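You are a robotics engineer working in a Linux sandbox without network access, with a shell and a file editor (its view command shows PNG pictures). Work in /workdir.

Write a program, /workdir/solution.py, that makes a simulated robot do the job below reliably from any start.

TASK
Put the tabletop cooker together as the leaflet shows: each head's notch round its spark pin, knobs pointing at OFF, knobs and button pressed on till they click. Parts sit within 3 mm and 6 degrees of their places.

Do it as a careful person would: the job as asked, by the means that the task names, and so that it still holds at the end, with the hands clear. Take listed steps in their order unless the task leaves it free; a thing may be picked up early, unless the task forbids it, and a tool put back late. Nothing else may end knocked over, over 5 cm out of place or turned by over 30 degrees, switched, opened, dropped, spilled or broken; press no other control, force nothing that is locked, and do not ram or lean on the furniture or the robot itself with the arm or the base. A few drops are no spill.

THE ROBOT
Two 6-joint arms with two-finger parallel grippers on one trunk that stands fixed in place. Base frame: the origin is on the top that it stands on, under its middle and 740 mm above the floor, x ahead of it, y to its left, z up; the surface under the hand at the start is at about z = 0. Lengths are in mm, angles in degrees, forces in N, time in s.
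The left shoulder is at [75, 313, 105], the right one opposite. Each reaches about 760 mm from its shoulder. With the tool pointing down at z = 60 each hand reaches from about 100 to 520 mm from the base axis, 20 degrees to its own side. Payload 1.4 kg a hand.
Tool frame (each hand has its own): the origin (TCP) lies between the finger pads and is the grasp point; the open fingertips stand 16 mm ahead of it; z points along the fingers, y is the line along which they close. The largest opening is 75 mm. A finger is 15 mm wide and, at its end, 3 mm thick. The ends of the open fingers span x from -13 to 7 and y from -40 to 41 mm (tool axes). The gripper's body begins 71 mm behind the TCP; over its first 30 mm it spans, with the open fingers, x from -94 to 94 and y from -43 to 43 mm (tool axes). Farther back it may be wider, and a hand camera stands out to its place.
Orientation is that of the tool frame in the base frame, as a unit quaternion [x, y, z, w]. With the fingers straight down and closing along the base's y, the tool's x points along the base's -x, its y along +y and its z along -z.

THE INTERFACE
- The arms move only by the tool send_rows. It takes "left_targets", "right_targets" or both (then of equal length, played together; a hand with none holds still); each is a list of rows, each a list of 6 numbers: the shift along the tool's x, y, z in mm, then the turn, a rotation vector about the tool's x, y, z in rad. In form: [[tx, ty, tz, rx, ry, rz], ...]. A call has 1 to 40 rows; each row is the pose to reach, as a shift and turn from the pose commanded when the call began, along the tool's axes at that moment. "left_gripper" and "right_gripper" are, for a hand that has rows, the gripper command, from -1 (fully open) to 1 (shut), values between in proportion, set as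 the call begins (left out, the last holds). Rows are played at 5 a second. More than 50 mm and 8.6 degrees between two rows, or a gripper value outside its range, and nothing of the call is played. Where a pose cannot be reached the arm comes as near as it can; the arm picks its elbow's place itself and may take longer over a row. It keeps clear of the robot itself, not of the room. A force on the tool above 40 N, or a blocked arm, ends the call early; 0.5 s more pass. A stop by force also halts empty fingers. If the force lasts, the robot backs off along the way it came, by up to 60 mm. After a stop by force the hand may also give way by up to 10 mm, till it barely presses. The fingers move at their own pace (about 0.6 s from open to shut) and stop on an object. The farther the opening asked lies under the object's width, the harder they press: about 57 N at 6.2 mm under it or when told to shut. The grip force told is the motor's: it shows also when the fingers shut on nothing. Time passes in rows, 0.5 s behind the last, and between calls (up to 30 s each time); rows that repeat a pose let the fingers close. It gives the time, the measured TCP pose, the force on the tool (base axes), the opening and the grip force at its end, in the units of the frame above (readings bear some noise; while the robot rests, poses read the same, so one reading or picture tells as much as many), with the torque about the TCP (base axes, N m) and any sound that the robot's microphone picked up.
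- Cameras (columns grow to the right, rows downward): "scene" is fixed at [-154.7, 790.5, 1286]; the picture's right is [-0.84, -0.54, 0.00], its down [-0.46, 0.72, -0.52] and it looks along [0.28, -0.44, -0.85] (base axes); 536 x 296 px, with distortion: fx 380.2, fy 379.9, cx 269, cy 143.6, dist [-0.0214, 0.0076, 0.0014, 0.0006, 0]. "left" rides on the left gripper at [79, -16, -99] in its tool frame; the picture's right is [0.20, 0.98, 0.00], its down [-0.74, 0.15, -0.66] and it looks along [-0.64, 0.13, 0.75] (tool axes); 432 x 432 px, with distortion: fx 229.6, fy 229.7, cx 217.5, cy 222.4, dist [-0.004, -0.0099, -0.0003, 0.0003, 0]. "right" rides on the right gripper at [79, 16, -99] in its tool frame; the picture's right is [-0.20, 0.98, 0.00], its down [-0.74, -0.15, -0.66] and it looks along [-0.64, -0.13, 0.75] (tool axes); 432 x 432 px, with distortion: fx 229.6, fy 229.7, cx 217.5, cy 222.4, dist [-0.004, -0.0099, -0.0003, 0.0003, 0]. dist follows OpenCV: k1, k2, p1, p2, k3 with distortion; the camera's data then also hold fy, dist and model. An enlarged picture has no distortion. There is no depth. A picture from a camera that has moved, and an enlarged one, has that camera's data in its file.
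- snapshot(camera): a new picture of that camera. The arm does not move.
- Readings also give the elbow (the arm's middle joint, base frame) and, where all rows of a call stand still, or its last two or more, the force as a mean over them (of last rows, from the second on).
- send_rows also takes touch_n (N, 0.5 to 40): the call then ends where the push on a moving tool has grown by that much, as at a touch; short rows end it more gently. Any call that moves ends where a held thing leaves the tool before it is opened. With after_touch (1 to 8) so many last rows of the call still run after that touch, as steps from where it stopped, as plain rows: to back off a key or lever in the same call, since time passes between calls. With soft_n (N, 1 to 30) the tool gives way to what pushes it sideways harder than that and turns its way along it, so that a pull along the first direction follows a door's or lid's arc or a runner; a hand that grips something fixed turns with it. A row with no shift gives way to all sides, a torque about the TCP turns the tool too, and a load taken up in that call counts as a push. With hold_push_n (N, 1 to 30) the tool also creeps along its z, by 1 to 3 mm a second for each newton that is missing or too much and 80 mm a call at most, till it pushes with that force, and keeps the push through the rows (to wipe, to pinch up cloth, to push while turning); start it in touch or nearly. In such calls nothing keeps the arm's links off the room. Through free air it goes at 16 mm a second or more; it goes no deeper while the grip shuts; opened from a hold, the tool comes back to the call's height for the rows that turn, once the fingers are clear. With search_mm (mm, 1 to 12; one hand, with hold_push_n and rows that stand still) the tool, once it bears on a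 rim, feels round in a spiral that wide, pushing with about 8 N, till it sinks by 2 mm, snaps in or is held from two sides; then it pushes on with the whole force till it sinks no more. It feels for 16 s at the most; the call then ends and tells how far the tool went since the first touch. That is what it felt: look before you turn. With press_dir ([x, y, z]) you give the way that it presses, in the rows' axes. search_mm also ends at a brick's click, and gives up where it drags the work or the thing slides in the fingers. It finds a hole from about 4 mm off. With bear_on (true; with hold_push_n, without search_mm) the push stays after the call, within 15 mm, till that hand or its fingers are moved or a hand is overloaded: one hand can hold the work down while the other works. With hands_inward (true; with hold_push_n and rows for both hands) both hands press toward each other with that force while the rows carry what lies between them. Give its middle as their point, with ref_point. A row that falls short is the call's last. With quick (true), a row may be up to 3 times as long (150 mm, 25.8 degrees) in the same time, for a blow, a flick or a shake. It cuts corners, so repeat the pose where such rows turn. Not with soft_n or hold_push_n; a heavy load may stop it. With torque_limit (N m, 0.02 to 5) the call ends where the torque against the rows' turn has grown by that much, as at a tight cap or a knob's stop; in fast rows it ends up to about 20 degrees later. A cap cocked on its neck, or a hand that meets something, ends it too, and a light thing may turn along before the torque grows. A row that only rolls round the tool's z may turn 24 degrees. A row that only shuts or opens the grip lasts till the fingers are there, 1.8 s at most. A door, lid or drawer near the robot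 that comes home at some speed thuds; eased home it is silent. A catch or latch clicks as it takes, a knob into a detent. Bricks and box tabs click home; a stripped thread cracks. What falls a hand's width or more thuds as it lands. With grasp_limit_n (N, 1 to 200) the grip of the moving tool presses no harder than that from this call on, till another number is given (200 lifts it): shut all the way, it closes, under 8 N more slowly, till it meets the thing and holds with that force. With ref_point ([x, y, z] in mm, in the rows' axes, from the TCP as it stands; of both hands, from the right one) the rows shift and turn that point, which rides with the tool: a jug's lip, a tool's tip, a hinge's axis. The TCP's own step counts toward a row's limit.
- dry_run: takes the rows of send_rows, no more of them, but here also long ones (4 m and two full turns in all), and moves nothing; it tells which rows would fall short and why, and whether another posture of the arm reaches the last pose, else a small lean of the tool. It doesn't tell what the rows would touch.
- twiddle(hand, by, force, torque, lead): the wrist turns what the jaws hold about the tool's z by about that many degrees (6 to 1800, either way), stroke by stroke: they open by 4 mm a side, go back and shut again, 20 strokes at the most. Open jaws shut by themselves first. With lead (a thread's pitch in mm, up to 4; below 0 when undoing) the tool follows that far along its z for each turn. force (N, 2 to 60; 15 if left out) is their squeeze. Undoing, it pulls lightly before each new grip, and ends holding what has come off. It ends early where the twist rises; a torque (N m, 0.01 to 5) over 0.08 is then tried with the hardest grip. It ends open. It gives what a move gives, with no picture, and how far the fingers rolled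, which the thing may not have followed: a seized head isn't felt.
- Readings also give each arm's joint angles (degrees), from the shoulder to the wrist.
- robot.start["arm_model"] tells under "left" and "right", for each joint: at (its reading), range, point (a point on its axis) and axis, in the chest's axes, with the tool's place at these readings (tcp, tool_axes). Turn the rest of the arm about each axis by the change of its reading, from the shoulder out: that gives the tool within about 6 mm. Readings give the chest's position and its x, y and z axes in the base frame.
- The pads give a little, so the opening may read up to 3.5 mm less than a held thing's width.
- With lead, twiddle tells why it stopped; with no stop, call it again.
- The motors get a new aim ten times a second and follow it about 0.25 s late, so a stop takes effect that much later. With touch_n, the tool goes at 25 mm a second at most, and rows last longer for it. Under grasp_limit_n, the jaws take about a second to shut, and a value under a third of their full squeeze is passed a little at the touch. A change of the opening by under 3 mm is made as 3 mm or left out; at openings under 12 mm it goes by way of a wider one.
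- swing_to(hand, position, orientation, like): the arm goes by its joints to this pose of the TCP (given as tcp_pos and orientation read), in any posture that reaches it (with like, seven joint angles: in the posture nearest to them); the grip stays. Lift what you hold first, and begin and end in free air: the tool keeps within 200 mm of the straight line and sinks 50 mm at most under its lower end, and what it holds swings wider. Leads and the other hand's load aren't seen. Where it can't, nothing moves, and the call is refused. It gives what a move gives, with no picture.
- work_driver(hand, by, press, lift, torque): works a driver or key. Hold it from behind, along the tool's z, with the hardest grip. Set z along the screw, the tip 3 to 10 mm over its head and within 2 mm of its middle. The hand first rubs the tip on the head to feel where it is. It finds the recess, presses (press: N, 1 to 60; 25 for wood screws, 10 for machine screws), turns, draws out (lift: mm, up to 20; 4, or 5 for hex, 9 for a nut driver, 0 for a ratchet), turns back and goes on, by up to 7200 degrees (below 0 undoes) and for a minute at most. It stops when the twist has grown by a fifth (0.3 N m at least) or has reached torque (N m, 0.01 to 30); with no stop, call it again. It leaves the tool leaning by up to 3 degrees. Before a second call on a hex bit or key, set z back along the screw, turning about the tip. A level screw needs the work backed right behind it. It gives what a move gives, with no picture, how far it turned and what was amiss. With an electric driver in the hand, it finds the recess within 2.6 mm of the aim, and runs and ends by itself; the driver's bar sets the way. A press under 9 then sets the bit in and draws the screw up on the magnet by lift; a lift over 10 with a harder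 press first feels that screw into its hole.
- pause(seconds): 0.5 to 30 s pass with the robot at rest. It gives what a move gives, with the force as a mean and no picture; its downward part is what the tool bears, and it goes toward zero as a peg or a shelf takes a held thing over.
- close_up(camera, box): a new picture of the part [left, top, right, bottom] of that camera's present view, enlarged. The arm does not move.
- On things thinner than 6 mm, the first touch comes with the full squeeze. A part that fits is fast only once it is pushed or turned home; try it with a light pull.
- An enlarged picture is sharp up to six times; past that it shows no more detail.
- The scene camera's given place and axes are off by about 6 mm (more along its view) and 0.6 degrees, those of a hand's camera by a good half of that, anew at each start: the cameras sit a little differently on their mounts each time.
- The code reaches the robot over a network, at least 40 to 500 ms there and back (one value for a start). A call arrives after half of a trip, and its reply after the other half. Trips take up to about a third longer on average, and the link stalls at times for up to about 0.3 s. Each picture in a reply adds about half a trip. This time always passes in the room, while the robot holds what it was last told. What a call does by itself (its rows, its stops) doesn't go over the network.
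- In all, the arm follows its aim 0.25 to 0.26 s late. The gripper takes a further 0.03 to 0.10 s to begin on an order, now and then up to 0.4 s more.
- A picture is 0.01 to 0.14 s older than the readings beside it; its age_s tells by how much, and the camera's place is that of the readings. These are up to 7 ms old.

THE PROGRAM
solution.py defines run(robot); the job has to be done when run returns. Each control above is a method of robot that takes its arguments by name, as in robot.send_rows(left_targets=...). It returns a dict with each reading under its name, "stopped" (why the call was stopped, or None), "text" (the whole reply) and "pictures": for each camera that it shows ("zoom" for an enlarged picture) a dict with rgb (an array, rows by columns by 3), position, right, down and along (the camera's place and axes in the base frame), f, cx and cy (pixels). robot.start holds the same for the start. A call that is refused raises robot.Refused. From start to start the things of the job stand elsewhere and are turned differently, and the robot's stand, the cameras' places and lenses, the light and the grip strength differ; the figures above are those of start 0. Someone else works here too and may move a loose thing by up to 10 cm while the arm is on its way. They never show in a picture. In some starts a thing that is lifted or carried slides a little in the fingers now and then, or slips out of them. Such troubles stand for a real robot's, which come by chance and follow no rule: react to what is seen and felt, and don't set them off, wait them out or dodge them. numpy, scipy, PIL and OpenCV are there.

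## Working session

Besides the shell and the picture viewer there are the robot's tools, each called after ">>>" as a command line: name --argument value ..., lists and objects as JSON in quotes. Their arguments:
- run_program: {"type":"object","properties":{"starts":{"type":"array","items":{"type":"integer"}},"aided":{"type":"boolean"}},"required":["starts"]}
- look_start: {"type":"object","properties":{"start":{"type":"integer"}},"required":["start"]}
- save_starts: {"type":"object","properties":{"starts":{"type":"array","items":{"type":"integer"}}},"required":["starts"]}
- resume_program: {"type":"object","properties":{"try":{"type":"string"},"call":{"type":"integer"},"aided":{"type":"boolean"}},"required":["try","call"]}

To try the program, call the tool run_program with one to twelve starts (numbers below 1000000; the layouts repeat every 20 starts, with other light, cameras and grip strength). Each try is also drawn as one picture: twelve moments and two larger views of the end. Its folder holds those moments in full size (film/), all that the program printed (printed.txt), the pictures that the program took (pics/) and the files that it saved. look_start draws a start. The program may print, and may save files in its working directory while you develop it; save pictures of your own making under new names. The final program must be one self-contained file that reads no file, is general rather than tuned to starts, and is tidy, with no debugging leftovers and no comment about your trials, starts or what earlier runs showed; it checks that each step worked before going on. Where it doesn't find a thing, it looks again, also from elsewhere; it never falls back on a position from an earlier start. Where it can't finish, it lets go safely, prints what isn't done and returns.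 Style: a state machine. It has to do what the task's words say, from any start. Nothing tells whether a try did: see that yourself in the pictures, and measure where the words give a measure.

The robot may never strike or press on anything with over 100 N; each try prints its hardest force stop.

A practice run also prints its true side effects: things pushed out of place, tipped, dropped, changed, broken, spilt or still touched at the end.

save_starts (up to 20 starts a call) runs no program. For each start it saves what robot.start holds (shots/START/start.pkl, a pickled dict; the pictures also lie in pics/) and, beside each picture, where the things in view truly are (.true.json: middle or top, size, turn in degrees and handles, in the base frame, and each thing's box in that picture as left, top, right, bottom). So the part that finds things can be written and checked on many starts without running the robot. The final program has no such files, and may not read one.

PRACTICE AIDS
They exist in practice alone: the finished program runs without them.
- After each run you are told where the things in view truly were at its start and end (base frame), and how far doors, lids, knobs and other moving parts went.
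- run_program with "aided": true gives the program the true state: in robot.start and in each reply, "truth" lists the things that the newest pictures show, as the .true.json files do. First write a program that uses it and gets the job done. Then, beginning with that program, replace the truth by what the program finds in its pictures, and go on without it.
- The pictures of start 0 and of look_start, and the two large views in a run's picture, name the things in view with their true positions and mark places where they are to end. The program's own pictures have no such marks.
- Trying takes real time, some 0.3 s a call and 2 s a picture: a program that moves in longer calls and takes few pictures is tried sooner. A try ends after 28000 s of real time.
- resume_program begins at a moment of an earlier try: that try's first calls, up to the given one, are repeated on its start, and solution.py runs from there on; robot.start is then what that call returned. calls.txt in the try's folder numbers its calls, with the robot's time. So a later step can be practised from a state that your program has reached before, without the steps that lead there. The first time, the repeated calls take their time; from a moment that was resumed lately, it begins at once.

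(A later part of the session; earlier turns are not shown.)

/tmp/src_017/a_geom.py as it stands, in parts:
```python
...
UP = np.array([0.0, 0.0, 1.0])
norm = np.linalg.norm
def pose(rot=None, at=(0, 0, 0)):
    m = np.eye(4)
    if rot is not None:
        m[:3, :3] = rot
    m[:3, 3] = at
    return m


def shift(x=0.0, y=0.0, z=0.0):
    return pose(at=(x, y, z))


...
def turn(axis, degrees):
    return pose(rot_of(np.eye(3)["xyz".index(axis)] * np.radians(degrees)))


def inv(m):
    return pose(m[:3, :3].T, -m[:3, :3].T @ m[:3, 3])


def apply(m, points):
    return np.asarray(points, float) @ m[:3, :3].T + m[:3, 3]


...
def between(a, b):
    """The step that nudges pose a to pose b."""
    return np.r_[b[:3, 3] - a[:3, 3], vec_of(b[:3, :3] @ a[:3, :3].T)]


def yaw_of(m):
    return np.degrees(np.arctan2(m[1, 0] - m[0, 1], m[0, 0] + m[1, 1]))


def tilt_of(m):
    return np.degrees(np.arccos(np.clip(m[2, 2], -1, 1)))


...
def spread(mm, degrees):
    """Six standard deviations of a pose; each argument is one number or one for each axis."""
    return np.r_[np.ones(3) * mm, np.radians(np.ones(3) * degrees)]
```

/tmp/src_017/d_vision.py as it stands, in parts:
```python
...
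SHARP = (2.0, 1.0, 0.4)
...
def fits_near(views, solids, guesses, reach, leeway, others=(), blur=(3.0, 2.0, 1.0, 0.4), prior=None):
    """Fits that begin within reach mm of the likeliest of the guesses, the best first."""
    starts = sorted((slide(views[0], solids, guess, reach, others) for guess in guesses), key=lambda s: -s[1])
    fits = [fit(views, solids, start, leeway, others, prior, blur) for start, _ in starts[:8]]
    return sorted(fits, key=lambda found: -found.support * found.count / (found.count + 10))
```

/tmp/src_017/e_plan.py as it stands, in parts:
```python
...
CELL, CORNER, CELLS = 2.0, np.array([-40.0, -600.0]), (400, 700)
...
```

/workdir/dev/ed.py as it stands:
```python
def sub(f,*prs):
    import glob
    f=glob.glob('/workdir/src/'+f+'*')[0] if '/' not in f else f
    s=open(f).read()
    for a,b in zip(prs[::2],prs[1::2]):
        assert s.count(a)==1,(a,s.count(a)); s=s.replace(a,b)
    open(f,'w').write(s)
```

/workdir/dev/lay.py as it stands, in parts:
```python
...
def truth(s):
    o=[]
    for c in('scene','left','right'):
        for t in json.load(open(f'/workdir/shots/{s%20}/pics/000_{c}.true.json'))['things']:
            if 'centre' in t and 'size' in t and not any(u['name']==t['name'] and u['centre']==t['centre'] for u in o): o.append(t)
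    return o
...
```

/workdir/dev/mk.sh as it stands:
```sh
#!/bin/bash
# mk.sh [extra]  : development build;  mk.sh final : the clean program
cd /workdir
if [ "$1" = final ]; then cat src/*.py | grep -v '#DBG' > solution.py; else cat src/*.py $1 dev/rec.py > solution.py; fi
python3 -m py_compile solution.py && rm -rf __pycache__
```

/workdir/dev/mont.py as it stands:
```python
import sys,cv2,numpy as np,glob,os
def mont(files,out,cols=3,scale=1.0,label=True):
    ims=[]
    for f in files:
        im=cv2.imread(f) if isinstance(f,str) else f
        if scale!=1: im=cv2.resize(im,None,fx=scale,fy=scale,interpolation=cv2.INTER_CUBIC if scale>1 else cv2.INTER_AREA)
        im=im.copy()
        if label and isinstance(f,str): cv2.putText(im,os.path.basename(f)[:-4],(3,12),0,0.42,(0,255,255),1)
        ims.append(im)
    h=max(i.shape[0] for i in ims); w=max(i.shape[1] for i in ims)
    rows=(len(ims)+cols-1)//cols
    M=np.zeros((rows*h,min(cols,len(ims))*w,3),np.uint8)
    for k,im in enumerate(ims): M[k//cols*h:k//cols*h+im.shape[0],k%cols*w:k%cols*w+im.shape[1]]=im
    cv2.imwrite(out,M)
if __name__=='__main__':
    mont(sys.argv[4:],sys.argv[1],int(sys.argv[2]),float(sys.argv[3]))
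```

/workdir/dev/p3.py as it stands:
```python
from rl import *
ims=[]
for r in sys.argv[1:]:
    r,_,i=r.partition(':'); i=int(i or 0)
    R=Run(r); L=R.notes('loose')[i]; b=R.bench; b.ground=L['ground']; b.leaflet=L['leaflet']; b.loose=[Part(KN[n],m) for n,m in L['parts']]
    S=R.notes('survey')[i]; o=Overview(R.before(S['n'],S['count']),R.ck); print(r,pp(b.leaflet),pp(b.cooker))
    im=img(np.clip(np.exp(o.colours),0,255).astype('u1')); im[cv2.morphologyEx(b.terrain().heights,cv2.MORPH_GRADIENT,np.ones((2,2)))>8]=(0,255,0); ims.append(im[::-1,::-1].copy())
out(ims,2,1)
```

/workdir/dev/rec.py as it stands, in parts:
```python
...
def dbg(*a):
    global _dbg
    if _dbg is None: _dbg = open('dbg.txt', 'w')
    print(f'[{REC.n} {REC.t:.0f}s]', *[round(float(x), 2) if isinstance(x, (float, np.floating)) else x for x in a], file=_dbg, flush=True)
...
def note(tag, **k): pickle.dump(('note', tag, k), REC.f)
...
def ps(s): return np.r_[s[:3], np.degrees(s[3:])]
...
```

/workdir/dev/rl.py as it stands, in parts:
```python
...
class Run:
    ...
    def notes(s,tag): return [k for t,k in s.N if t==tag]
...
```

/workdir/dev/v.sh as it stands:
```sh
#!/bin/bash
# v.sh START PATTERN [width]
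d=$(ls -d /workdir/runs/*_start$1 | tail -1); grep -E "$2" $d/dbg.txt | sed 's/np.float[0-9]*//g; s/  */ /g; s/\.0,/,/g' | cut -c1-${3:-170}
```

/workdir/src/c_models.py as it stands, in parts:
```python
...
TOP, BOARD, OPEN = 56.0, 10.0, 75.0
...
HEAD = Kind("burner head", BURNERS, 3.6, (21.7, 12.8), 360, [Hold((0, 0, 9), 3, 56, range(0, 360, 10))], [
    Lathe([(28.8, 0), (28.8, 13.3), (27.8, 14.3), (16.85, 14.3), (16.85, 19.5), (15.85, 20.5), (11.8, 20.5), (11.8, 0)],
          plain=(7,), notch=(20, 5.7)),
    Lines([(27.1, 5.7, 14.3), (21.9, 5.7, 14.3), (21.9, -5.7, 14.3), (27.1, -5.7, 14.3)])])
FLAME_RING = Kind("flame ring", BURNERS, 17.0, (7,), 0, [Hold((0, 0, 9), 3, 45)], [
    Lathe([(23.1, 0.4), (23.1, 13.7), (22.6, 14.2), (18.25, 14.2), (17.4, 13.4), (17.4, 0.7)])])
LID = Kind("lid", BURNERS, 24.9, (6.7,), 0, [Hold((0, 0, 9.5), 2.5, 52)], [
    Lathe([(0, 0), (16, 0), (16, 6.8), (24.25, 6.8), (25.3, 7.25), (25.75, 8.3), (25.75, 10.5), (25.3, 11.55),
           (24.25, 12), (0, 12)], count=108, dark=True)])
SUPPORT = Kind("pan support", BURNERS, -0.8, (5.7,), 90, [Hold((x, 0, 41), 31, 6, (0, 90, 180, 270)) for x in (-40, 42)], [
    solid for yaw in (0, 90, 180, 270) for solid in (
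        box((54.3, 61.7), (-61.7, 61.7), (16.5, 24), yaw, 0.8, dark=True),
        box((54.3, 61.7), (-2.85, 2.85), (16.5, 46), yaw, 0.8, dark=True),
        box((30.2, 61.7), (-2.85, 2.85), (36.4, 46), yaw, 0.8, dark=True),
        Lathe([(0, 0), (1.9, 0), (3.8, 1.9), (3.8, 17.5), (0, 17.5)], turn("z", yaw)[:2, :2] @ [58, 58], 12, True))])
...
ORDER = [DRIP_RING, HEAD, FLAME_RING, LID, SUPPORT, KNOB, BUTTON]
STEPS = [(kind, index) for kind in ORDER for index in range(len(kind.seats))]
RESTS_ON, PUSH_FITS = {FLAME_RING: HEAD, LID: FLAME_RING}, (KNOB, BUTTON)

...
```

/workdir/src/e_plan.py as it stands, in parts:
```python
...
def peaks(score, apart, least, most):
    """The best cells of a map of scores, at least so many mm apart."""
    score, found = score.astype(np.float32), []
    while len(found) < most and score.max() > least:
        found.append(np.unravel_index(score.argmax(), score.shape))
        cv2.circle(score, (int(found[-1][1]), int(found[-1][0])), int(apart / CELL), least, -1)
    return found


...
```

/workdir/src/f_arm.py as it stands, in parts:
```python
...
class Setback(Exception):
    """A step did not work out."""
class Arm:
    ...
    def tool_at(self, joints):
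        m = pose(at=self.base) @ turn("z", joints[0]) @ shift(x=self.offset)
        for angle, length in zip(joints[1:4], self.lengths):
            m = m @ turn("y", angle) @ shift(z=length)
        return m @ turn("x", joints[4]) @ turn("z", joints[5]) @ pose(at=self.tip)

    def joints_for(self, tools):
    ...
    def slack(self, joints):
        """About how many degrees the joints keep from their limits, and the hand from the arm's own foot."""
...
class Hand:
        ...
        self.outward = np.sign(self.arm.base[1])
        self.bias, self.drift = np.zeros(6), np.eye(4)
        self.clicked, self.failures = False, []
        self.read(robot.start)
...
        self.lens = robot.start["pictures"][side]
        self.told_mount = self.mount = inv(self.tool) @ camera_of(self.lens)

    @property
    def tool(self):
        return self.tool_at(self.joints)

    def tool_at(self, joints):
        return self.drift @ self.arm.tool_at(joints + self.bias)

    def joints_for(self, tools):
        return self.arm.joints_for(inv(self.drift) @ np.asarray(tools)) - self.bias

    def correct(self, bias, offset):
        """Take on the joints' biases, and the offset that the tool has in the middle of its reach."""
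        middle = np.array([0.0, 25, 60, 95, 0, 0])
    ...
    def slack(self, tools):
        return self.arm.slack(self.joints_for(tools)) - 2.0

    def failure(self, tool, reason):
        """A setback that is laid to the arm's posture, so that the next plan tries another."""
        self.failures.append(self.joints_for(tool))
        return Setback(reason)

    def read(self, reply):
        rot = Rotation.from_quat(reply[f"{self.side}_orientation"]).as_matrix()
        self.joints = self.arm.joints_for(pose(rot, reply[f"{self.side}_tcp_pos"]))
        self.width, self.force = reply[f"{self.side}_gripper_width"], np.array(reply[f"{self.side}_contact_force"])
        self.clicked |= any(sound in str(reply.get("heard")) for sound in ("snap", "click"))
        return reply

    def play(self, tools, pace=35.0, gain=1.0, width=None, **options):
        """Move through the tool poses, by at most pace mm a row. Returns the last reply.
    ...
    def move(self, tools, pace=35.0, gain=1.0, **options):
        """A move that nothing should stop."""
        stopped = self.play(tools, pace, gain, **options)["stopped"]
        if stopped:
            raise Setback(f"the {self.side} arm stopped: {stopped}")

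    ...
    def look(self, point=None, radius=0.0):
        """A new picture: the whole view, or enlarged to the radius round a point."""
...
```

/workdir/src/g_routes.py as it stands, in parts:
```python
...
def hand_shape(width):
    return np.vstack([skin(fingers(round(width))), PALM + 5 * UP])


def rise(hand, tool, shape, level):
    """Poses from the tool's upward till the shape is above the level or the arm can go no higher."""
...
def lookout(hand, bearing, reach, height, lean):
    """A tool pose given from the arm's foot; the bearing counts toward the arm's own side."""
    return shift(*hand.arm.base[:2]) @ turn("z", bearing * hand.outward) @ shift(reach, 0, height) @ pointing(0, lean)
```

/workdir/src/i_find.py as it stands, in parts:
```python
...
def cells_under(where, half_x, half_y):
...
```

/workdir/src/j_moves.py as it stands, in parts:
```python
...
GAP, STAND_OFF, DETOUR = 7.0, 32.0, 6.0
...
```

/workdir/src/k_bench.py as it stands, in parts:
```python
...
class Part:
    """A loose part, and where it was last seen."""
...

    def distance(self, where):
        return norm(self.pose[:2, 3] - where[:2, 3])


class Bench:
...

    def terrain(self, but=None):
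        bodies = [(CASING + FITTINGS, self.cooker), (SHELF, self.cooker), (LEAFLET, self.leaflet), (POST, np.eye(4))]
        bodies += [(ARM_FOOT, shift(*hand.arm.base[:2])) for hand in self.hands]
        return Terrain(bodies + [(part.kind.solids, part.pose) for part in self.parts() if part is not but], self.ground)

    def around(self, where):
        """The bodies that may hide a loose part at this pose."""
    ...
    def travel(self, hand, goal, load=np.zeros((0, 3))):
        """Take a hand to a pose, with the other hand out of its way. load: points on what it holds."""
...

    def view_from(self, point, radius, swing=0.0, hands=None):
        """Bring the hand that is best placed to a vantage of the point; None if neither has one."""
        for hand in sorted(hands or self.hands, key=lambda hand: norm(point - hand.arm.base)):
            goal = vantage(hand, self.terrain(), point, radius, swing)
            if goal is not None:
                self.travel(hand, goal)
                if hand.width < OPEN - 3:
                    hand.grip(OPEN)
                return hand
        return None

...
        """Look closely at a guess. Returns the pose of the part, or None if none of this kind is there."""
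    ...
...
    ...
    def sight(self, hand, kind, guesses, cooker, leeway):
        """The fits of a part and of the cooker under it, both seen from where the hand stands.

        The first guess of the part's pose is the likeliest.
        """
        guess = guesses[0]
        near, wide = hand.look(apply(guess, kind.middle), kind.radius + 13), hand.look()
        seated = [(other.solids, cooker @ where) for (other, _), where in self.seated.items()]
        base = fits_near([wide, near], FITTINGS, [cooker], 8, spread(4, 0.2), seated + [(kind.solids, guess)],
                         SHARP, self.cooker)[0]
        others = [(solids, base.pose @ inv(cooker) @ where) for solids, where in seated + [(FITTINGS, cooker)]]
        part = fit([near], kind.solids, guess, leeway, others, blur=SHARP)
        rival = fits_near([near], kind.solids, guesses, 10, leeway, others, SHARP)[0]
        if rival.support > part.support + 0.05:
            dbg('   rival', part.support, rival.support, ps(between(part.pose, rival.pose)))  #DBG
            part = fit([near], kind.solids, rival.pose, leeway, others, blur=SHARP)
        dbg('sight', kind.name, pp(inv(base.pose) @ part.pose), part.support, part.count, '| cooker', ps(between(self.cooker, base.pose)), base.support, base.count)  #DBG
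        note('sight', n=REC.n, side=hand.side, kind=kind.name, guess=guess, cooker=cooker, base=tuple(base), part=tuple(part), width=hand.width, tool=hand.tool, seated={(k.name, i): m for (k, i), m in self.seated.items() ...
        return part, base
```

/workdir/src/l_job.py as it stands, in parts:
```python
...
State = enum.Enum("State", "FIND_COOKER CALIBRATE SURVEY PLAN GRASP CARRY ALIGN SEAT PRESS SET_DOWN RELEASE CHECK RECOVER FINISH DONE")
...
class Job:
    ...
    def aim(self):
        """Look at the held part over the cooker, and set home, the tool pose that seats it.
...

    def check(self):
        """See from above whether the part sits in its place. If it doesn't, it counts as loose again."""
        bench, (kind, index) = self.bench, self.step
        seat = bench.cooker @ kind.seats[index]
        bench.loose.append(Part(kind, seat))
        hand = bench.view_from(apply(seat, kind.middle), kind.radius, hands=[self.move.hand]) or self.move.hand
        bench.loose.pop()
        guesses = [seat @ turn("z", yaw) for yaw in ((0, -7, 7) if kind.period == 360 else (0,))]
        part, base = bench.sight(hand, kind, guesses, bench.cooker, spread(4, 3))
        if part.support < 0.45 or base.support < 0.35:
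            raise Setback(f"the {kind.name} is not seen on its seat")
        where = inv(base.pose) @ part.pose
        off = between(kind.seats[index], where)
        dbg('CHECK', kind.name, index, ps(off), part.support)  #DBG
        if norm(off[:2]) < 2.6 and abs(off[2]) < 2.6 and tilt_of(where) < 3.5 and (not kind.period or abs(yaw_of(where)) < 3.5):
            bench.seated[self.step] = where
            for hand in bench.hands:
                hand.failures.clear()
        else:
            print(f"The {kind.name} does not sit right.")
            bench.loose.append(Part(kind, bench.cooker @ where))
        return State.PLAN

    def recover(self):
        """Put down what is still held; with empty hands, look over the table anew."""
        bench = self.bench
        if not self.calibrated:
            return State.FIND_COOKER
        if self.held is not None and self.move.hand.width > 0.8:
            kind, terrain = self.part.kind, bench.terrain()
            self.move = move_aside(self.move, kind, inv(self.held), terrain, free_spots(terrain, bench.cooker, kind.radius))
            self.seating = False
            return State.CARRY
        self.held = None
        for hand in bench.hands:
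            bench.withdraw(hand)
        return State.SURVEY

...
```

```bash
cd /workdir/dev; export OMP_NUM_THREADS=1; cp -r ../src /tmp/src_017; python3 - <<'E'
from ed import sub
sub('f_','''        self.aim = self.joints
        self.lens''','''        self.sent, self.lead = self.joints, np.zeros(6)
        self.lens''',
'''        The soft joints rest beside their aim; gain is the share of that gap that the move makes up for.
        """
        track = [self.aim + gain * (self.joints - self.aim)]
        for goal in self.joints_for(tools):
''','''        The soft joints rest beside what they are sent, so they are sent ahead by a lead.
        gain tells how far that lead is renewed from the gap that they show now.
        """
        self.lead = self.lead + gain * (self.sent - self.joints - self.lead)
        track = [self.sent]
        for goal in np.clip(self.joints_for(tools) + self.lead, *(self.arm.limits + [0.7, -0.7]).T):
''',
'''            if reply["stopped"]:
                break
        self.aim = self.joints if reply["stopped"] or "hold_push_n" in options else track[-1]
        return reply
''','''            if reply["stopped"] or "out of reach" in reply["text"]:
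                self.sent, self.lead = self.joints, np.zeros(6)
                return reply
        self.sent = track[-1]
        return reply
''',
'self.play([self.tool_at(self.aim)], gain=0, width=width)\n','''self.play([self.tool_at(self.sent - self.lead)], gain=0, width=width)

    def relax(self):
        """Stop pushing on whatever the hand has met."""
        self.play([self.tool], gain=0)
''')
sub('g_','''def route(hand, goal, terrain, shape):
    """Poses that take the hand up, across at the lowest safe height, and down to the goal.

    Where the straight way across is barred, the hand draws in toward the arm's foot.
    """''','''def route(hand, goal, terrain, shape, wish):
    """Poses that take the hand up, across, and down to the goal.

    It crosses with the wished gap under the shape, or else with the widest that it can keep.
    Where the straight way is barred, it draws in toward the arm's foot.
    """''',
'''    for (margin, gap), via, level in itertools.product(((14, 12), (2, 3)), ([], inward), levels):
        up, down = rise(hand, hand.tool, shape, level), rise(hand, goal, shape, level)
        stops = hand.joints_for([up[-1], *via, down[-1]])
        across = [hand.tool_at(joints) for ends in zip(stops, stops[1:]) for joints in np.linspace(*ends, 30)]
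        if terrain.room(across, shape, margin).min() > gap:
            return up[1:] + via + down[::-1]
''','''    for (margin, gap), via in itertools.product(((14, 12), (7, 12), (2, 3)), ([], inward)):
        best = None
        for level in levels:
            up, down = rise(hand, hand.tool, shape, level), rise(hand, goal, shape, level)
            stops = hand.joints_for([up[-1], *via, down[-1]])
            across = [hand.tool_at(joints) for ends in zip(stops, stops[1:]) for joints in np.linspace(*ends, 30)]
            room = terrain.room(across, shape, margin).min()
            if room > gap:
                best, gap = up[1:] + via + down[::-1], room + 2
            if room > wish:
                break
        if best:
            return best
''',
'''    cost[(hand.slack(tools) < 0)''','''    cost += np.maximum(0, 35 - hand.joints_for(tools)[:, 2]) / 6
    cost[(hand.slack(tools) < 0)''')
sub('k_','''        shape = np.vstack([hand_shape(hand.width), load])
        hand.move(route(hand, goal, self.terrain(), shape))

    def park(self, hand):
        hand.move(route(hand, lookout(hand, 20, 240, 220, 15), self.terrain(), hand_shape(hand.width)))
''','''        shape, wish = np.vstack([hand_shape(hand.width), load]), 12 + norm(load, axis=1).max(initial=0) / 7
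        hand.move(route(hand, goal, self.terrain(), shape, wish))
        if norm(between(hand.tool, goal)[:3]) > 30:
            hand.relax()
            raise hand.failure(goal, f"the {hand.side} hand is held up on its way")

    def park(self, hand):
        hand.move(route(hand, lookout(hand, 20, 240, 220, 15), self.terrain(), hand_shape(hand.width), 20))
''',
'''    def examine(self, kind, guess):''','''    def examine(self, kind, guess, swing=0.0):''',
'''        hand = self.view_from(point, kind.radius)
        if hand is None:
            return None
        view = hand.look(point, kind.radius + 24)''','''        hand = self.view_from(point, kind.radius, swing)
        if hand is None:
            return None
        view = hand.look(point, kind.radius + 32)''',
'''    def sight(self, hand, kind,''','''    def approach(self, hand, part, stand, least):
        """Bring the hand to a pose given in the part's frame, and mend the part's pose from there.

        Returns whether at least that share of the part's outline was found.
        """
        self.travel(hand, part.pose @ stand @ shift(z=-10))
        self.loose.remove(part)
        kind, others = part.kind, self.around(part.pose)
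        for reach in (10, 30, 10):
            hand.reach(part.pose @ stand, 2.0)
            view = hand.look(apply(part.pose, kind.middle), kind.radius + reach + 5)
            guesses = [shift(z=z) @ part.pose for z in (0, 9, -9)]
            found = fits_near([view], kind.solids, guesses, reach, spread(3, (2, 2, 1)), others, SHARP)[0]
            dbg('pre', ps(between(part.pose, found.pose)), found.support, found.count)  #DBG
            note('pre', n=REC.n, side=hand.side, kind=kind.name, part=tuple(found), guess=part.pose, width=hand.width)  #DBG
            if found.support > least:
                part.pose = found.pose
            if (found.support > least) == (reach == 10):
                break
        return found.support > least

    def sight(self, hand, kind,''')
sub('i_','fits_near([view], kind.solids, guesses, 18, spread(10, 8), others)','fits_near([view], kind.solids, guesses, 25, spread(10, 8), others)')
sub('c_','''        self.middle, self.spare_holds = UP * self.height / 2, list(spare_holds)
''','''        self.middle, self.spare_holds = UP * self.height / 2, list(spare_holds)
        self.hover = max(entries[0] + 14, self.radius / 3)
''')
sub('j_','kind.holds, kind.entries[0] + 20, 2, 0','kind.holds, kind.hover + 6, 2, 0')
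sub('l_','''        bench.travel(hand, part.pose @ grasp @ cant @ shift(z=-STAND_OFF - 10))
        hand.reach(part.pose @ grasp @ cant @ shift(z=-STAND_OFF), 2.0)
        bench.loose.remove(part)
        view = hand.look(apply(part.pose, kind.middle), kind.radius + 14)
        found = fits_near([view], kind.solids, [part.pose], 9, spread(3, (2, 2, 1)), bench.around(part.pose), SHARP)[0]
        dbg('pre', ps(between(part.pose, found.pose)), found.support, found.count)  #DBG
        note('pre', n=REC.n, side=hand.side, kind=kind.name, part=tuple(found), guess=part.pose, width=hand.width)  #DBG
        if found.support < 0.5 - 0.04 * self.setbacks[self.step]:
''','''        if not bench.approach(hand, part, grasp @ cant @ shift(z=-STAND_OFF), 0.5 - 0.02 * self.setbacks[self.step]):
''',
'take = found.pose @ grasp @ cant','take = part.pose @ grasp @ cant',
'held = cant @ inv(hand.tool) @ found.pose','held = cant @ inv(hand.tool) @ part.pose',
'above = shift(z=14 + (kind.entries[0] if self.seating else 0))','above = shift(z=kind.hover if self.seating else 14)',
'''        self.aim()
        for entry''','''        if self.aim() > 8:
            hand.move([shift(z=kind.hover) @ self.home], 8, 0.5)
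            if self.aim() > 15:
                hand.relax()
                raise hand.failure(self.home, f"the {kind.name} is held up beside its seat")
        for entry''',
'''        hand.play([hand.tool], gain=0)
''','''        hand.relax()
''',
'bench.examine(kind, guess)\n','bench.examine(kind, guess, 3 * aside)\n')
E
grep -n "def plan" -A12 ../src/l_job.py | head -5; ./v.sh 32 'examine pan|down |plan pan' 140 | head -20 | cut -c1-140 | tail -8
```

```text
99:    def plan(self):
100-        """Choose the next part of the leaflet, and the move that seats it or brings it to a better place."""
101-        bench = self.bench
102-        self.step = next((step for step in STEPS if step not in bench.seated), None)
103-        if self.step is None:
[562 717s] down 5 [-1.2 -1.6 5.9 -0.5 -0.6 -0.2] [ 0. -4.2 4.9]
[568 728s] examine pan support (228.0 -86.0 10.0 y10.3 t0.0) [((0.86), '(229.9 -88.3 2.9 y11.1 t4.6)'), ((0.86), '(229.9 -88.3 2.9 y11.1 t4.
[568 728s] plan pan support 0 (229.9 -88.3 2.9 y11.1 t4.6) left cost 4.5 4.5 hold (42, 0, 41) lean 25 cant 0 goal (407.3 148.5 55.3 y89.7 t0
[614 782s] plan pan support 1 (479.3 616.5 5.8 y55.8 t4.3) left cost 6.98 6.98 hold (42, 0, 41) lean 35 cant 0 goal (408.2 304.5 55.3 y-0.3 
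[680 872s] down 5 [-0.6 0.9 6.1 -0.2 -0.1 -0.3] [ 3.1 -4.8 3.3]
[686 883s] examine pan support (392.0 -86.0 10.0 y-59.7 t0.0) [((0.89), '(392.5 -85.5 5.8 y-59.8 t0.7)'), ((0.89), '(392.5 -85.5 5.8 y-59.8 
[686 883s] plan pan support 1 (392.5 -85.5 5.8 y-59.8 t0.7) left cost 6.98 6.98 hold (-40, 0, 41) lean 10 cant 0 goal (408.2 304.5 55.3 y-0.
[737 956s] down 5 [-0.3 -0.5 0.8 -0.1 0.3 -0.2] [0.4 1.4 5. ]
```

```bash
cd /workdir/dev; export OMP_NUM_THREADS=1; cat > q6.py <<'E'
from rl import *
for d in sorted(glob.glob('/workdir/runs/'+sys.argv[1]+'*')):
    name=d.split('/')[-1]; R=Run(name); s=int(name.split('start')[1]); T=truth(s)
    G=sum(cells_under(shift(*t['centre'])@turn('z',t['yaw']+90),160,125) for t in T if t['name']=='drying board')>0
    print(name[4:],[(int(((L['ground']>0)&~G).sum()/200),int(((L['ground']==0)&G).sum()/200),(L['leaflet'][:2,3]-R.ck[:2,3]).astype(int).tolist()) for L in R.notes('loose')][:3],end='; ')
E
timeout 500 python3 q6.py '01[57]'; timeout 100 python3 p3.py 32:0 32:1
```

```text
start11 [(5, 3, [188, 13]), (5, 2, [188, 17]), (4, 2, [186, 9])]; start15 [(4, 2, [208, -28]), (4, 2, [208, -34]), (5, 3, [208, -24])]; start18 [(5, 3, [197, 7])]; start26 [(4, 3, [173, 15])]; start28 [(3, 3, [184, 0])]; start36 [(5, 3, [191, -5])]; start59 [(3, 1, [182, -1]), (2, 1, [182, -1])]; start9 [(5, 2, [185, -8])]; start21 [(3, 2, [208, 12])]; start22 [(5, 2, [161, -57])]; start23 [(4, 4, [172, -3]), (4, 3, [172, -7])]; start27 [(4, 3, [170, -14])]; start29 [(4, 2, [187, -10]), (4, 2, [187, -16]), (4, 2, [187, -6])]; start30 [(5, 3, [190, 6]), (5, 2, [188, 10])]; start32 [(5, 2, [168, 11]), (5, 2, [168, 11]), (3, 2, [168, 3])]; start33 [(3, 2, [229, -11])]; start34 [(4, 3, [170, 9]), (4, 3, [170, 9])]; start37 [(5, 4, [190, -10])]; start51 [(5, 3,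 [187, 11]), (4, 2, [187, 7]), (5, 3, [187, 17])]; start79 [(4, 2, [183, -1])]; 32 (536.0 238.0 0.0 y0.0 t0.0) (367.8 226.7 56.1 y-0.3 t0.0)
32 (536.0 238.0 0.0 y0.0 t0.0) (367.8 226.7 56.1 y-0.3 t0.0)
```

View /workdir/dev/m.png

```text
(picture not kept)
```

```bash
cd /workdir/dev; export OMP_NUM_THREADS=1; python3 - <<'E'
from lab import *
print(np.float32(SUPPORT.radius+10)>SUPPORT.radius+10,[ (k.name,np.float32(k.radius+10)>k.radius+10) for k in ORDER])
from ed import sub
sub('e_','int(apart / CELL), least, -1)','int(apart / CELL), least - 1, -1)')
sub('c_','''RESTS_ON, PUSH_FITS =''','''COVERED_BY = {HEAD: FLAME_RING, FLAME_RING: LID}
RESTS_ON, PUSH_FITS =''')
sub('k_','''        return part, base
''','''        return part, base

    def inspect(self, kind, index, hand):
        """The pose, in the cooker's frame, of the part on a seat; None if two looks show none there."""
        seat = self.cooker @ kind.seats[index]
        guesses = [seat @ turn("z", yaw) for yaw in ((0, -7, 7) if kind.period == 360 else (0,))]
        for swing in (0, 30 * hand.outward):
            self.seated[kind, index] = kind.seats[index]
            try:
                hand = self.view_from(apply(seat, kind.middle), kind.radius, swing, hand) or hand
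            finally:
                del self.seated[kind, index]
            part, base = self.sight(hand, kind, guesses, self.cooker, spread(4, 3))
            if part.support > 0.45 and base.support > 0.35:
                return inv(base.pose) @ part.pose
        return None
''',
'''    def view_from(self, point, radius, swing=0.0, hands=None):
        """Bring the hand that is best placed to a vantage of the point; None if neither has one."""
        for hand in sorted(hands or self.hands, key=lambda hand: norm(point - hand.arm.base)):''',
'''    def view_from(self, point, radius, swing=0.0, favourite=None):
        """Bring the hand that is best placed to a vantage of the point; None if neither has one."""
        for hand in sorted(self.hands, key=lambda hand: norm(point - hand.arm.base) - 150 * (hand is favourite)):''',
'''    def terrain(self, but=None):''','''    def exposed(self, kind, index):
        """Whether a seated part is in plain sight, with no other part on it."""
        seat = self.cooker @ kind.seats[index]
        return (COVERED_BY.get(kind), index) not in self.seated and not any(
            part.on_cooker and part.distance(seat) < part.kind.radius + kind.radius for part in self.loose)

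    def terrain(self, but=None):''',
'''    def distance(self, where):''','''    @property
    def on_cooker(self):
        return self.pose[2, 3] > TOP - 15

    def distance(self, where):''')
s=open('../src/l_job.py').read()
a=s.index('    def check(self):'); b=s.index('    def recover(self):')
s=s[:a]+'''    def check(self):
        """See from above whether the part sits in its place. If it doesn't, it counts as loose again."""
        bench, (kind, index) = self.bench, self.step
        leniency = 1.3 if self.step in bench.seated else 1.0
        where = bench.inspect(kind, index, self.move.hand)
        if where is None:
            raise Setback(f"the {kind.name} is not seen on its seat")
        off, turned = between(kind.seats[index], where), abs(yaw_of(where)) if kind.period else 0.0
        dbg('CHECK', kind.name, index, ps(off), leniency)  #DBG
        if max(norm(off[:2]), abs(off[2])) < 2.6 * leniency and max(tilt_of(where), turned) < 3.8 * leniency:
            bench.seated[self.step] = where
            if leniency == 1:
                for hand in bench.hands:
                    hand.failures.clear()
        else:
            print(f"The {kind.name} does not sit right.")
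            bench.loose.append(Part(kind, bench.cooker @ where))
        return State.PLAN

'''+s[b:]
open('../src/l_job.py','w').write(s)
sub('l_','''        self.step = next((step for step in STEPS if step not in bench.seated), None)
        if self.step is None:
            return State.FINISH
''','''        self.step = next((step for step in STEPS[::-1]
                          if step in self.doubted and step in bench.seated and bench.exposed(*step)), None)
        if self.step:
            self.doubted.remove(self.step)
            return State.CHECK
        self.step = next((step for step in STEPS if step not in bench.seated), None)
        if self.step is None:
            return State.FINISH
        if len(bench.seated) == len(STEPS) - 1:
            self.last_round = set(bench.seated)
''')
E
grep -n "def plan" -B2 -A36 ../src/l_job.py | cut -c1-150 >/dev/null
```

```text
True [('drip ring', np.False_), ('burner head', np.False_), ('flame ring', np.False_), ('lid', np.False_), ('pan support', np.True_), ('knob', np.True_), ('spark button', np.False_)]
```

```bash
cd /workdir/dev; export OMP_NUM_THREADS=1; python3 - <<'E'
from ed import sub
sub('l_','''        self.step = next((step for step in STEPS[::-1]
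                          if step in self.doubted and step in bench.seated and bench.exposed(*step)), None)
        if self.step:
            self.doubted.remove(self.step)
            return State.CHECK
''','',
'''        if len(bench.seated) == len(STEPS) - 1:
            self.last_round = set(bench.seated)
''','',
'''leaflet=bench.leaflet)  #DBG
        return State.PLAN
''','''leaflet=bench.leaflet)  #DBG
        return State.REVIEW

    def review(self):
        """Look again at the seated parts that may have been disturbed, from the top down."""
        for step in STEPS[::-1]:
            if step in self.doubted and step in self.bench.seated and self.bench.exposed(*step):
                self.step = step
                return State.CHECK
        return State.PLAN
''',
'SURVEY PLAN','SURVEY REVIEW PLAN',
'''        self.surveys = self.misses = 0
''','''        self.surveys = self.misses = 0
        self.doubted = set()
''',
'min(parts, key=lambda part: part.pose[1, 3])','min(parts, key=lambda part: (not part.on_cooker, part.pose[1, 3]))',
'''        leniency = 1.3 if self.step in bench.seated else 1.0
''','''        fresh = self.step not in bench.seated
        self.doubted.discard(self.step)
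''',
'''        off, turned = between(kind.seats[index], where), abs(yaw_of(where)) if kind.period else 0.0
        dbg('CHECK', kind.name, index, ps(off), leniency)  #DBG
        if max(norm(off[:2]), abs(off[2])) < 2.6 * leniency and max(tilt_of(where), turned) < 3.8 * leniency:
            bench.seated[self.step] = where
            if leniency == 1:
                for hand in bench.hands:
                    hand.failures.clear()
        else:
            print(f"The {kind.name} does not sit right.")
            bench.loose.append(Part(kind, bench.cooker @ where))
        return State.PLAN
''','''        off, turned = between(kind.seats[index], where), abs(yaw_of(where)) if kind.period else 0.0
        dbg('CHECK' if fresh else 'RECHECK', kind.name, index, ps(off), 1)  #DBG
        mm, degrees = (2.6, 3.5) if fresh else (3.2, 6.0)
        if max(norm(off[:2]), abs(off[2])) > mm or max(tilt_of(where), turned) > degrees:
            print(f"The {kind.name} does not sit right.")
            bench.loose.append(Part(kind, bench.cooker @ where))
            return State.REVIEW
        bench.seated[self.step] = where
        if fresh:
            for hand in bench.hands:
                hand.failures.clear()
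            if len(bench.seated) == len(STEPS):
                self.doubted = set(STEPS) - {self.step}
        return State.REVIEW
''',
'''            return State.FIND_COOKER
        if self.held''','''            return State.FIND_COOKER
        self.doubted = set(bench.seated)
        if self.held''')
sub('k_','''        for swing in (0, 30 * hand.outward):
            self.seated[kind, index] = kind.seats[index]
            try:
                hand = self.view_from(apply(seat, kind.middle), kind.radius, swing, hand) or hand
            finally:
                del self.seated[kind, index]
            part, base = self.sight(hand, kind, guesses, self.cooker, spread(4, 3))
            if part.support > 0.45 and base.support > 0.35:
                return inv(base.pose) @ part.pose
''','''        for swing in (0, 30, -30):
            self.seated[kind, index] = kind.seats[index]
            try:
                hand = self.view_from(apply(seat, kind.middle), kind.radius, swing, favourite)
            finally:
                del self.seated[kind, index]
            if hand:
                part, base = self.sight(hand, kind, guesses, self.cooker, spread(4, 3))
                if part.support > 0.45 and base.support > 0.35:
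                    return inv(base.pose) @ part.pose
''','def inspect(self, kind, index, hand):','def inspect(self, kind, index, favourite):','None if two looks show none there','None if three looks show none there')
E
./mk.sh
```

```text
(no output)
```

>>> run_program --starts '[29,32,55,46]'

```text
start 29: the program ran to its end; ended at 794 s after 603 calls; force stops 0; side effects: none; picture: runs/018_start29/film.png
truly, at the start (base frame, mm): tabletop cooker middle [358.0, 130.0, 41.0], turned -90.0 degrees; drip ring middle [225.0, 554.0, 14.0], turned 35.0 degrees; burner head middle [413.0, 362.0, 20.0], turned -115.0 degrees; flame ring middle [278.0, 330.0, 17.0], turned -83.0 degrees; burner lid middle [253.0, 417.0, 16.0], turned -172.0 degrees; pan support middle [508.0, 532.0, 28.0], turned 19.0 degrees; drip ring middle [237.0, -263.0, 16.0], turned -50.0 degrees; burner head middle [365.0, -116.0, 20.0], turned 109.0 degrees; flame ring middle [354.0, -269.0, 17.0], turned -64.0 degrees; burner lid middle [269.0, -122.0, 16.0], turned -104.0 degrees; pan support middle [489.0, -223.0, 28.0], turned -94.0 degrees; cooker knob middle [524.0, 402.0, 24.0], turned -89.0 degrees; cooker knob middle [444.0, -93.0, 24.0], turned -88.0 degrees; spark button middle [360.0, 452.0, 19.0], turned -12.0 degrees; drying board middle [373.0, 445.0, 5.0], turned -90.0 degrees; drying board middle [327.0, -181.0, 5.0], turned -88.0 degrees
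truly, at the end (base frame, mm): tabletop cooker middle [358.0, 130.0, 41.0], turned -90.0 degrees; drip ring middle [386.0, 208.0, 62.0], turned -52.0 degrees; burner head middle [386.0, 208.0, 70.0], turned -90.0 degrees; flame ring middle [386.0, 209.0, 81.0], turned -158.0 degrees; burner lid middle [387.0, 208.0, 88.0], turned 143.0 degrees; pan support middle [387.0, 208.0, 79.0], turned 0.0 degrees; drip ring middle [387.0, 52.0, 62.0], turned 14.0 degrees; burner head middle [386.0, 52.0, 70.0], turned -90.0 degrees; flame ring middle [386.0, 53.0, 81.0], turned -34.0 degrees; burner lid middle [387.0, 52.0, 88.0], turned -104.0 degrees; pan support middle [386.0, 52.0, 79.0], turned -90.0 degrees; cooker knob middle [268.0, 208.0, 72.0], turned -90.0 degrees; cooker knob middle [268.0, 52.0, 72.0], turned -90.0 degrees; spark button middle [268.0, 130.0, 67.0], turned -86.0 degrees; drying board middle [373.0, 445.0, 5.0], turned -90.0 degrees; drying board middle [327.0, -181.0, 5.0], turned -88.0 degrees
CARRY: the right arm stopped: stopped in row 7 (right hand): the held thing left the tool; the commanded pose is now the measured one
The cooker is put together.

start 32: the program ran to its end; ended at 719 s after 585 calls; force stops 0; side effects: none; picture: runs/018_start32/film.png
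truly, at the start (base frame, mm): tabletop cooker middle [379.0, 225.0, 41.0], turned -91.0 degrees; drip ring middle [267.0, 576.0, 16.0], turned -64.0 degrees; burner head middle [413.0, 462.0, 20.0], turned -115.0 degrees; flame ring middle [324.0, 458.0, 17.0], turned 175.0 degrees; burner lid middle [253.0, 462.0, 16.0], turned -90.0 degrees; pan support middle [479.0, 615.0, 28.0], turned 56.0 degrees; drip ring middle [265.0, -173.0, 16.0], turned 43.0 degrees; burner head middle [413.0, -2.0, 20.0], turned -65.0 degrees; flame ring middle [301.0, -40.0, 17.0], turned -44.0 degrees; burner lid middle [228.0, -11.0, 16.0], turned -7.0 degrees; pan support middle [449.0, -214.0, 28.0], turned 65.0 degrees; cooker knob middle [578.0, 492.0, 14.0], turned 23.0 degrees; cooker knob middle [526.0, -38.0, 24.0], turned 47.0 degrees; spark button middle [361.0, 525.0, 19.0], turned -90.0 degrees; drying board middle [373.0, 545.0, 5.0], turned -90.0 degrees; drying board middle [373.0, -85.0, 5.0], turned -90.0 degrees
truly, at the end (base frame, mm): tabletop cooker middle [379.0, 225.0, 41.0], turned -91.0 degrees; drip ring middle [407.0, 302.0, 62.0], turned -106.0 degrees; burner head middle [407.0, 303.0, 70.0], turned -91.0 degrees; flame ring middle [408.0, 303.0, 81.0], turned 146.0 degrees; burner lid middle [408.0, 303.0, 88.0], turned -135.0 degrees; pan support middle [408.0, 303.0, 79.0], turned 0.0 degrees; drip ring middle [406.0, 147.0, 62.0], turned 105.0 degrees; burner head middle [406.0, 147.0, 70.0], turned -91.0 degrees; flame ring middle [406.0, 146.0, 81.0], turned -14.0 degrees; burner lid middle [406.0, 147.0, 88.0], turned 22.0 degrees; pan support middle [407.0, 146.0, 79.0], turned 180.0 degrees; cooker knob middle [290.0, 304.0, 72.0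], turned -91.0 degrees; cooker knob middle [288.0, 148.0, 72.0], turned -91.0 degrees; spark button middle [289.0, 226.0, 67.0], turned -150.0 degrees; drying board middle [373.0, 545.0, 5.0], turned -90.0 degrees; drying board middle [373.0, -85.0, 5.0], turned -90.0 degrees
The cooker is put together.

start 55: the program ran to its end; ended at 221 s after 147 calls; force stops 0; side effects: none; picture: runs/018_start55/film.png
truly, at the start (base frame, mm): tabletop cooker middle [337.0, 191.0, 41.0], turned -90.0 degrees; drip ring middle [240.0, 565.0, 16.0], turned 104.0 degrees; burner head middle [413.0, 412.0, 20.0], turned -115.0 degrees; flame ring middle [333.0, 412.0, 17.0], turned -90.0 degrees; burner lid middle [206.0, 424.0, 13.0], turned -50.0 degrees; pan support middle [454.0, 625.0, 28.0], turned -103.0 degrees; drip ring middle [270.0, -262.0, 15.0], turned -16.0 degrees; burner head middle [413.0, -52.0, 20.0], turned -65.0 degrees; flame ring middle [297.0, -37.0, 17.0], turned -16.0 degrees; burner lid middle [205.0, -32.0, 13.0], turned 94.0 degrees; pan support middle [523.0, -190.0, 28.0], turned -84.0 degrees; cooker knob middle [547.0, 430.0, 19.0], turned 81.0 degrees; cooker knob middle [504.0, -74.0, 24.0], turned 104.0 degrees; spark button middle [307.0, 466.0, 19.0], turned 25.0 degrees; drying board middle [373.0, -135.0, 5.0], turned -90.0 degrees; drying board middle [373.0, 495.0, 5.0], turned -90.0 degrees
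truly, at the end (base frame, mm): tabletop cooker middle [337.0, 191.0, 41.0], turned -90.0 degrees; drip ring middle [240.0, 565.0, 16.0], turned 104.0 degrees; burner head middle [413.0, 412.0, 20.0], turned -115.0 degrees; flame ring middle [333.0, 412.0, 17.0], turned -90.0 degrees; burner lid middle [206.0, 424.0, 13.0], turned -50.0 degrees; pan support middle [454.0, 625.0, 28.0], turned -103.0 degrees; drip ring middle [270.0, -262.0, 15.0], turned -16.0 degrees; burner head middle [413.0, -52.0, 20.0], turned -65.0 degrees; flame ring middle [297.0, -37.0, 17.0], turned -16.0 degrees; burner lid middle [205.0, -32.0, 13.0], turned 94.0 degrees; pan support middle [523.0, -190.0, 28.0], turned -84.0 degrees; cooker knob middle [547.0, 430.0, 19.0], turned 81.0 degrees; cooker knob middle [504.0, -74.0, 24.0], turned 104.0 degrees; spark button middle [307.0, 466.0, 19.0], turned 25.0 degrees; drying board middle [373.0, 495.0, 5.0], turned -90.0 degrees; drying board middle [373.0, -135.0, 5.0], turned -90.0 degrees
CALIBRATE: no clear way for the right hand
CALIBRATE: no clear way for the right hand
CALIBRATE: no clear way for the right hand
CALIBRATE: no clear way for the right hand
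CALIBRATE: no clear way for the right hand
CALIBRATE: no clear way for the right hand
CALIBRATE: no clear way for the right hand
Not fitted: drip ring, drip ring, burner head, burner head, flame ring, flame ring, lid, lid, pan support, pan support, knob, knob, spark button

start 46: the program ran to its end; ended at 649 s after 549 calls; force stops 0; side effects: none; picture: runs/018_start46/film.png
truly, at the start (base frame, mm): tabletop cooker middle [331.0, 125.0, 41.0], turned -93.0 degrees; drip ring middle [232.0, 566.0, 16.0], turned 127.0 degrees; burner head middle [363.0, 362.0, 20.0], turned -115.0 degrees; flame ring middle [283.0, 362.0, 17.0], turned -90.0 degrees; burner lid middle [169.0, 343.0, 16.0], turned -170.0 degrees; pan support middle [401.0, 535.0, 28.0], turned -93.0 degrees; drip ring middle [227.0, -276.0, 16.0], turned 5.0 degrees; burner head middle [415.0, -154.0, 20.0], turned -100.0 degrees; burner lid middle [175.0, -111.0, 16.0], turned -67.0 degrees; pan support middle [411.0, -295.0, 28.0], turned 26.0 degrees; cooker knob middle [463.0, 372.0, 24.0], turned -90.0 degrees; cooker knob middle [493.0, -117.0, 20.0], turned -5.0 degrees; spark button middle [311.0, 425.0, 19.0], turned -90.0 degrees; drying board middle [323.0, 445.0, 5.0], turned -90.0 degrees; drying board middle [323.0, -185.0, 5.0], turned -90.0 degrees; napkin middle [104.0, 839.0, 17.0], its own corners [[75.0, 813.0, 1.0], [20.0, 874.0, 10.0], [144.0, 982.0, 1.0], [176.0, 742.0, 4.0]], 32% lying open
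truly, at the end (base frame, mm): tabletop cooker middle [331.0, 125.0, 41.0], turned -93.0 degrees; drip ring middle [362.0, 201.0, 62.0], turned 53.0 degrees; burner head middle [363.0, 201.0, 70.0], turned -93.0 degrees; flame ring middle [362.0, 200.0, 81.0], turned -122.0 degrees; burner lid middle [362.0, 200.0, 88.0], turned 143.0 degrees; pan support middle [362.0, 201.0, 79.0], turned 177.0 degrees; drip ring middle [355.0, 45.0, 62.0], turned 19.0 degrees; burner head middle [355.0, 46.0, 70.0], turned -93.0 degrees; flame ring middle [355.0, 45.0, 81.0], turned 18.0 degrees; burner lid middle [355.0, 46.0, 88.0], turned -24.0 degrees; pan support middle [355.0, 45.0, 79.0], turned 87.0 degrees; drying board middle [323.0, 445.0, 5.0], turned -90.0 degrees; drying board middle [323.0, -185.0, 5.0], turned -90.0 degrees; cooker leaflet middle [599.0, 153.0, 133.0], turned -91.0 degrees
The cooker is put together.
```

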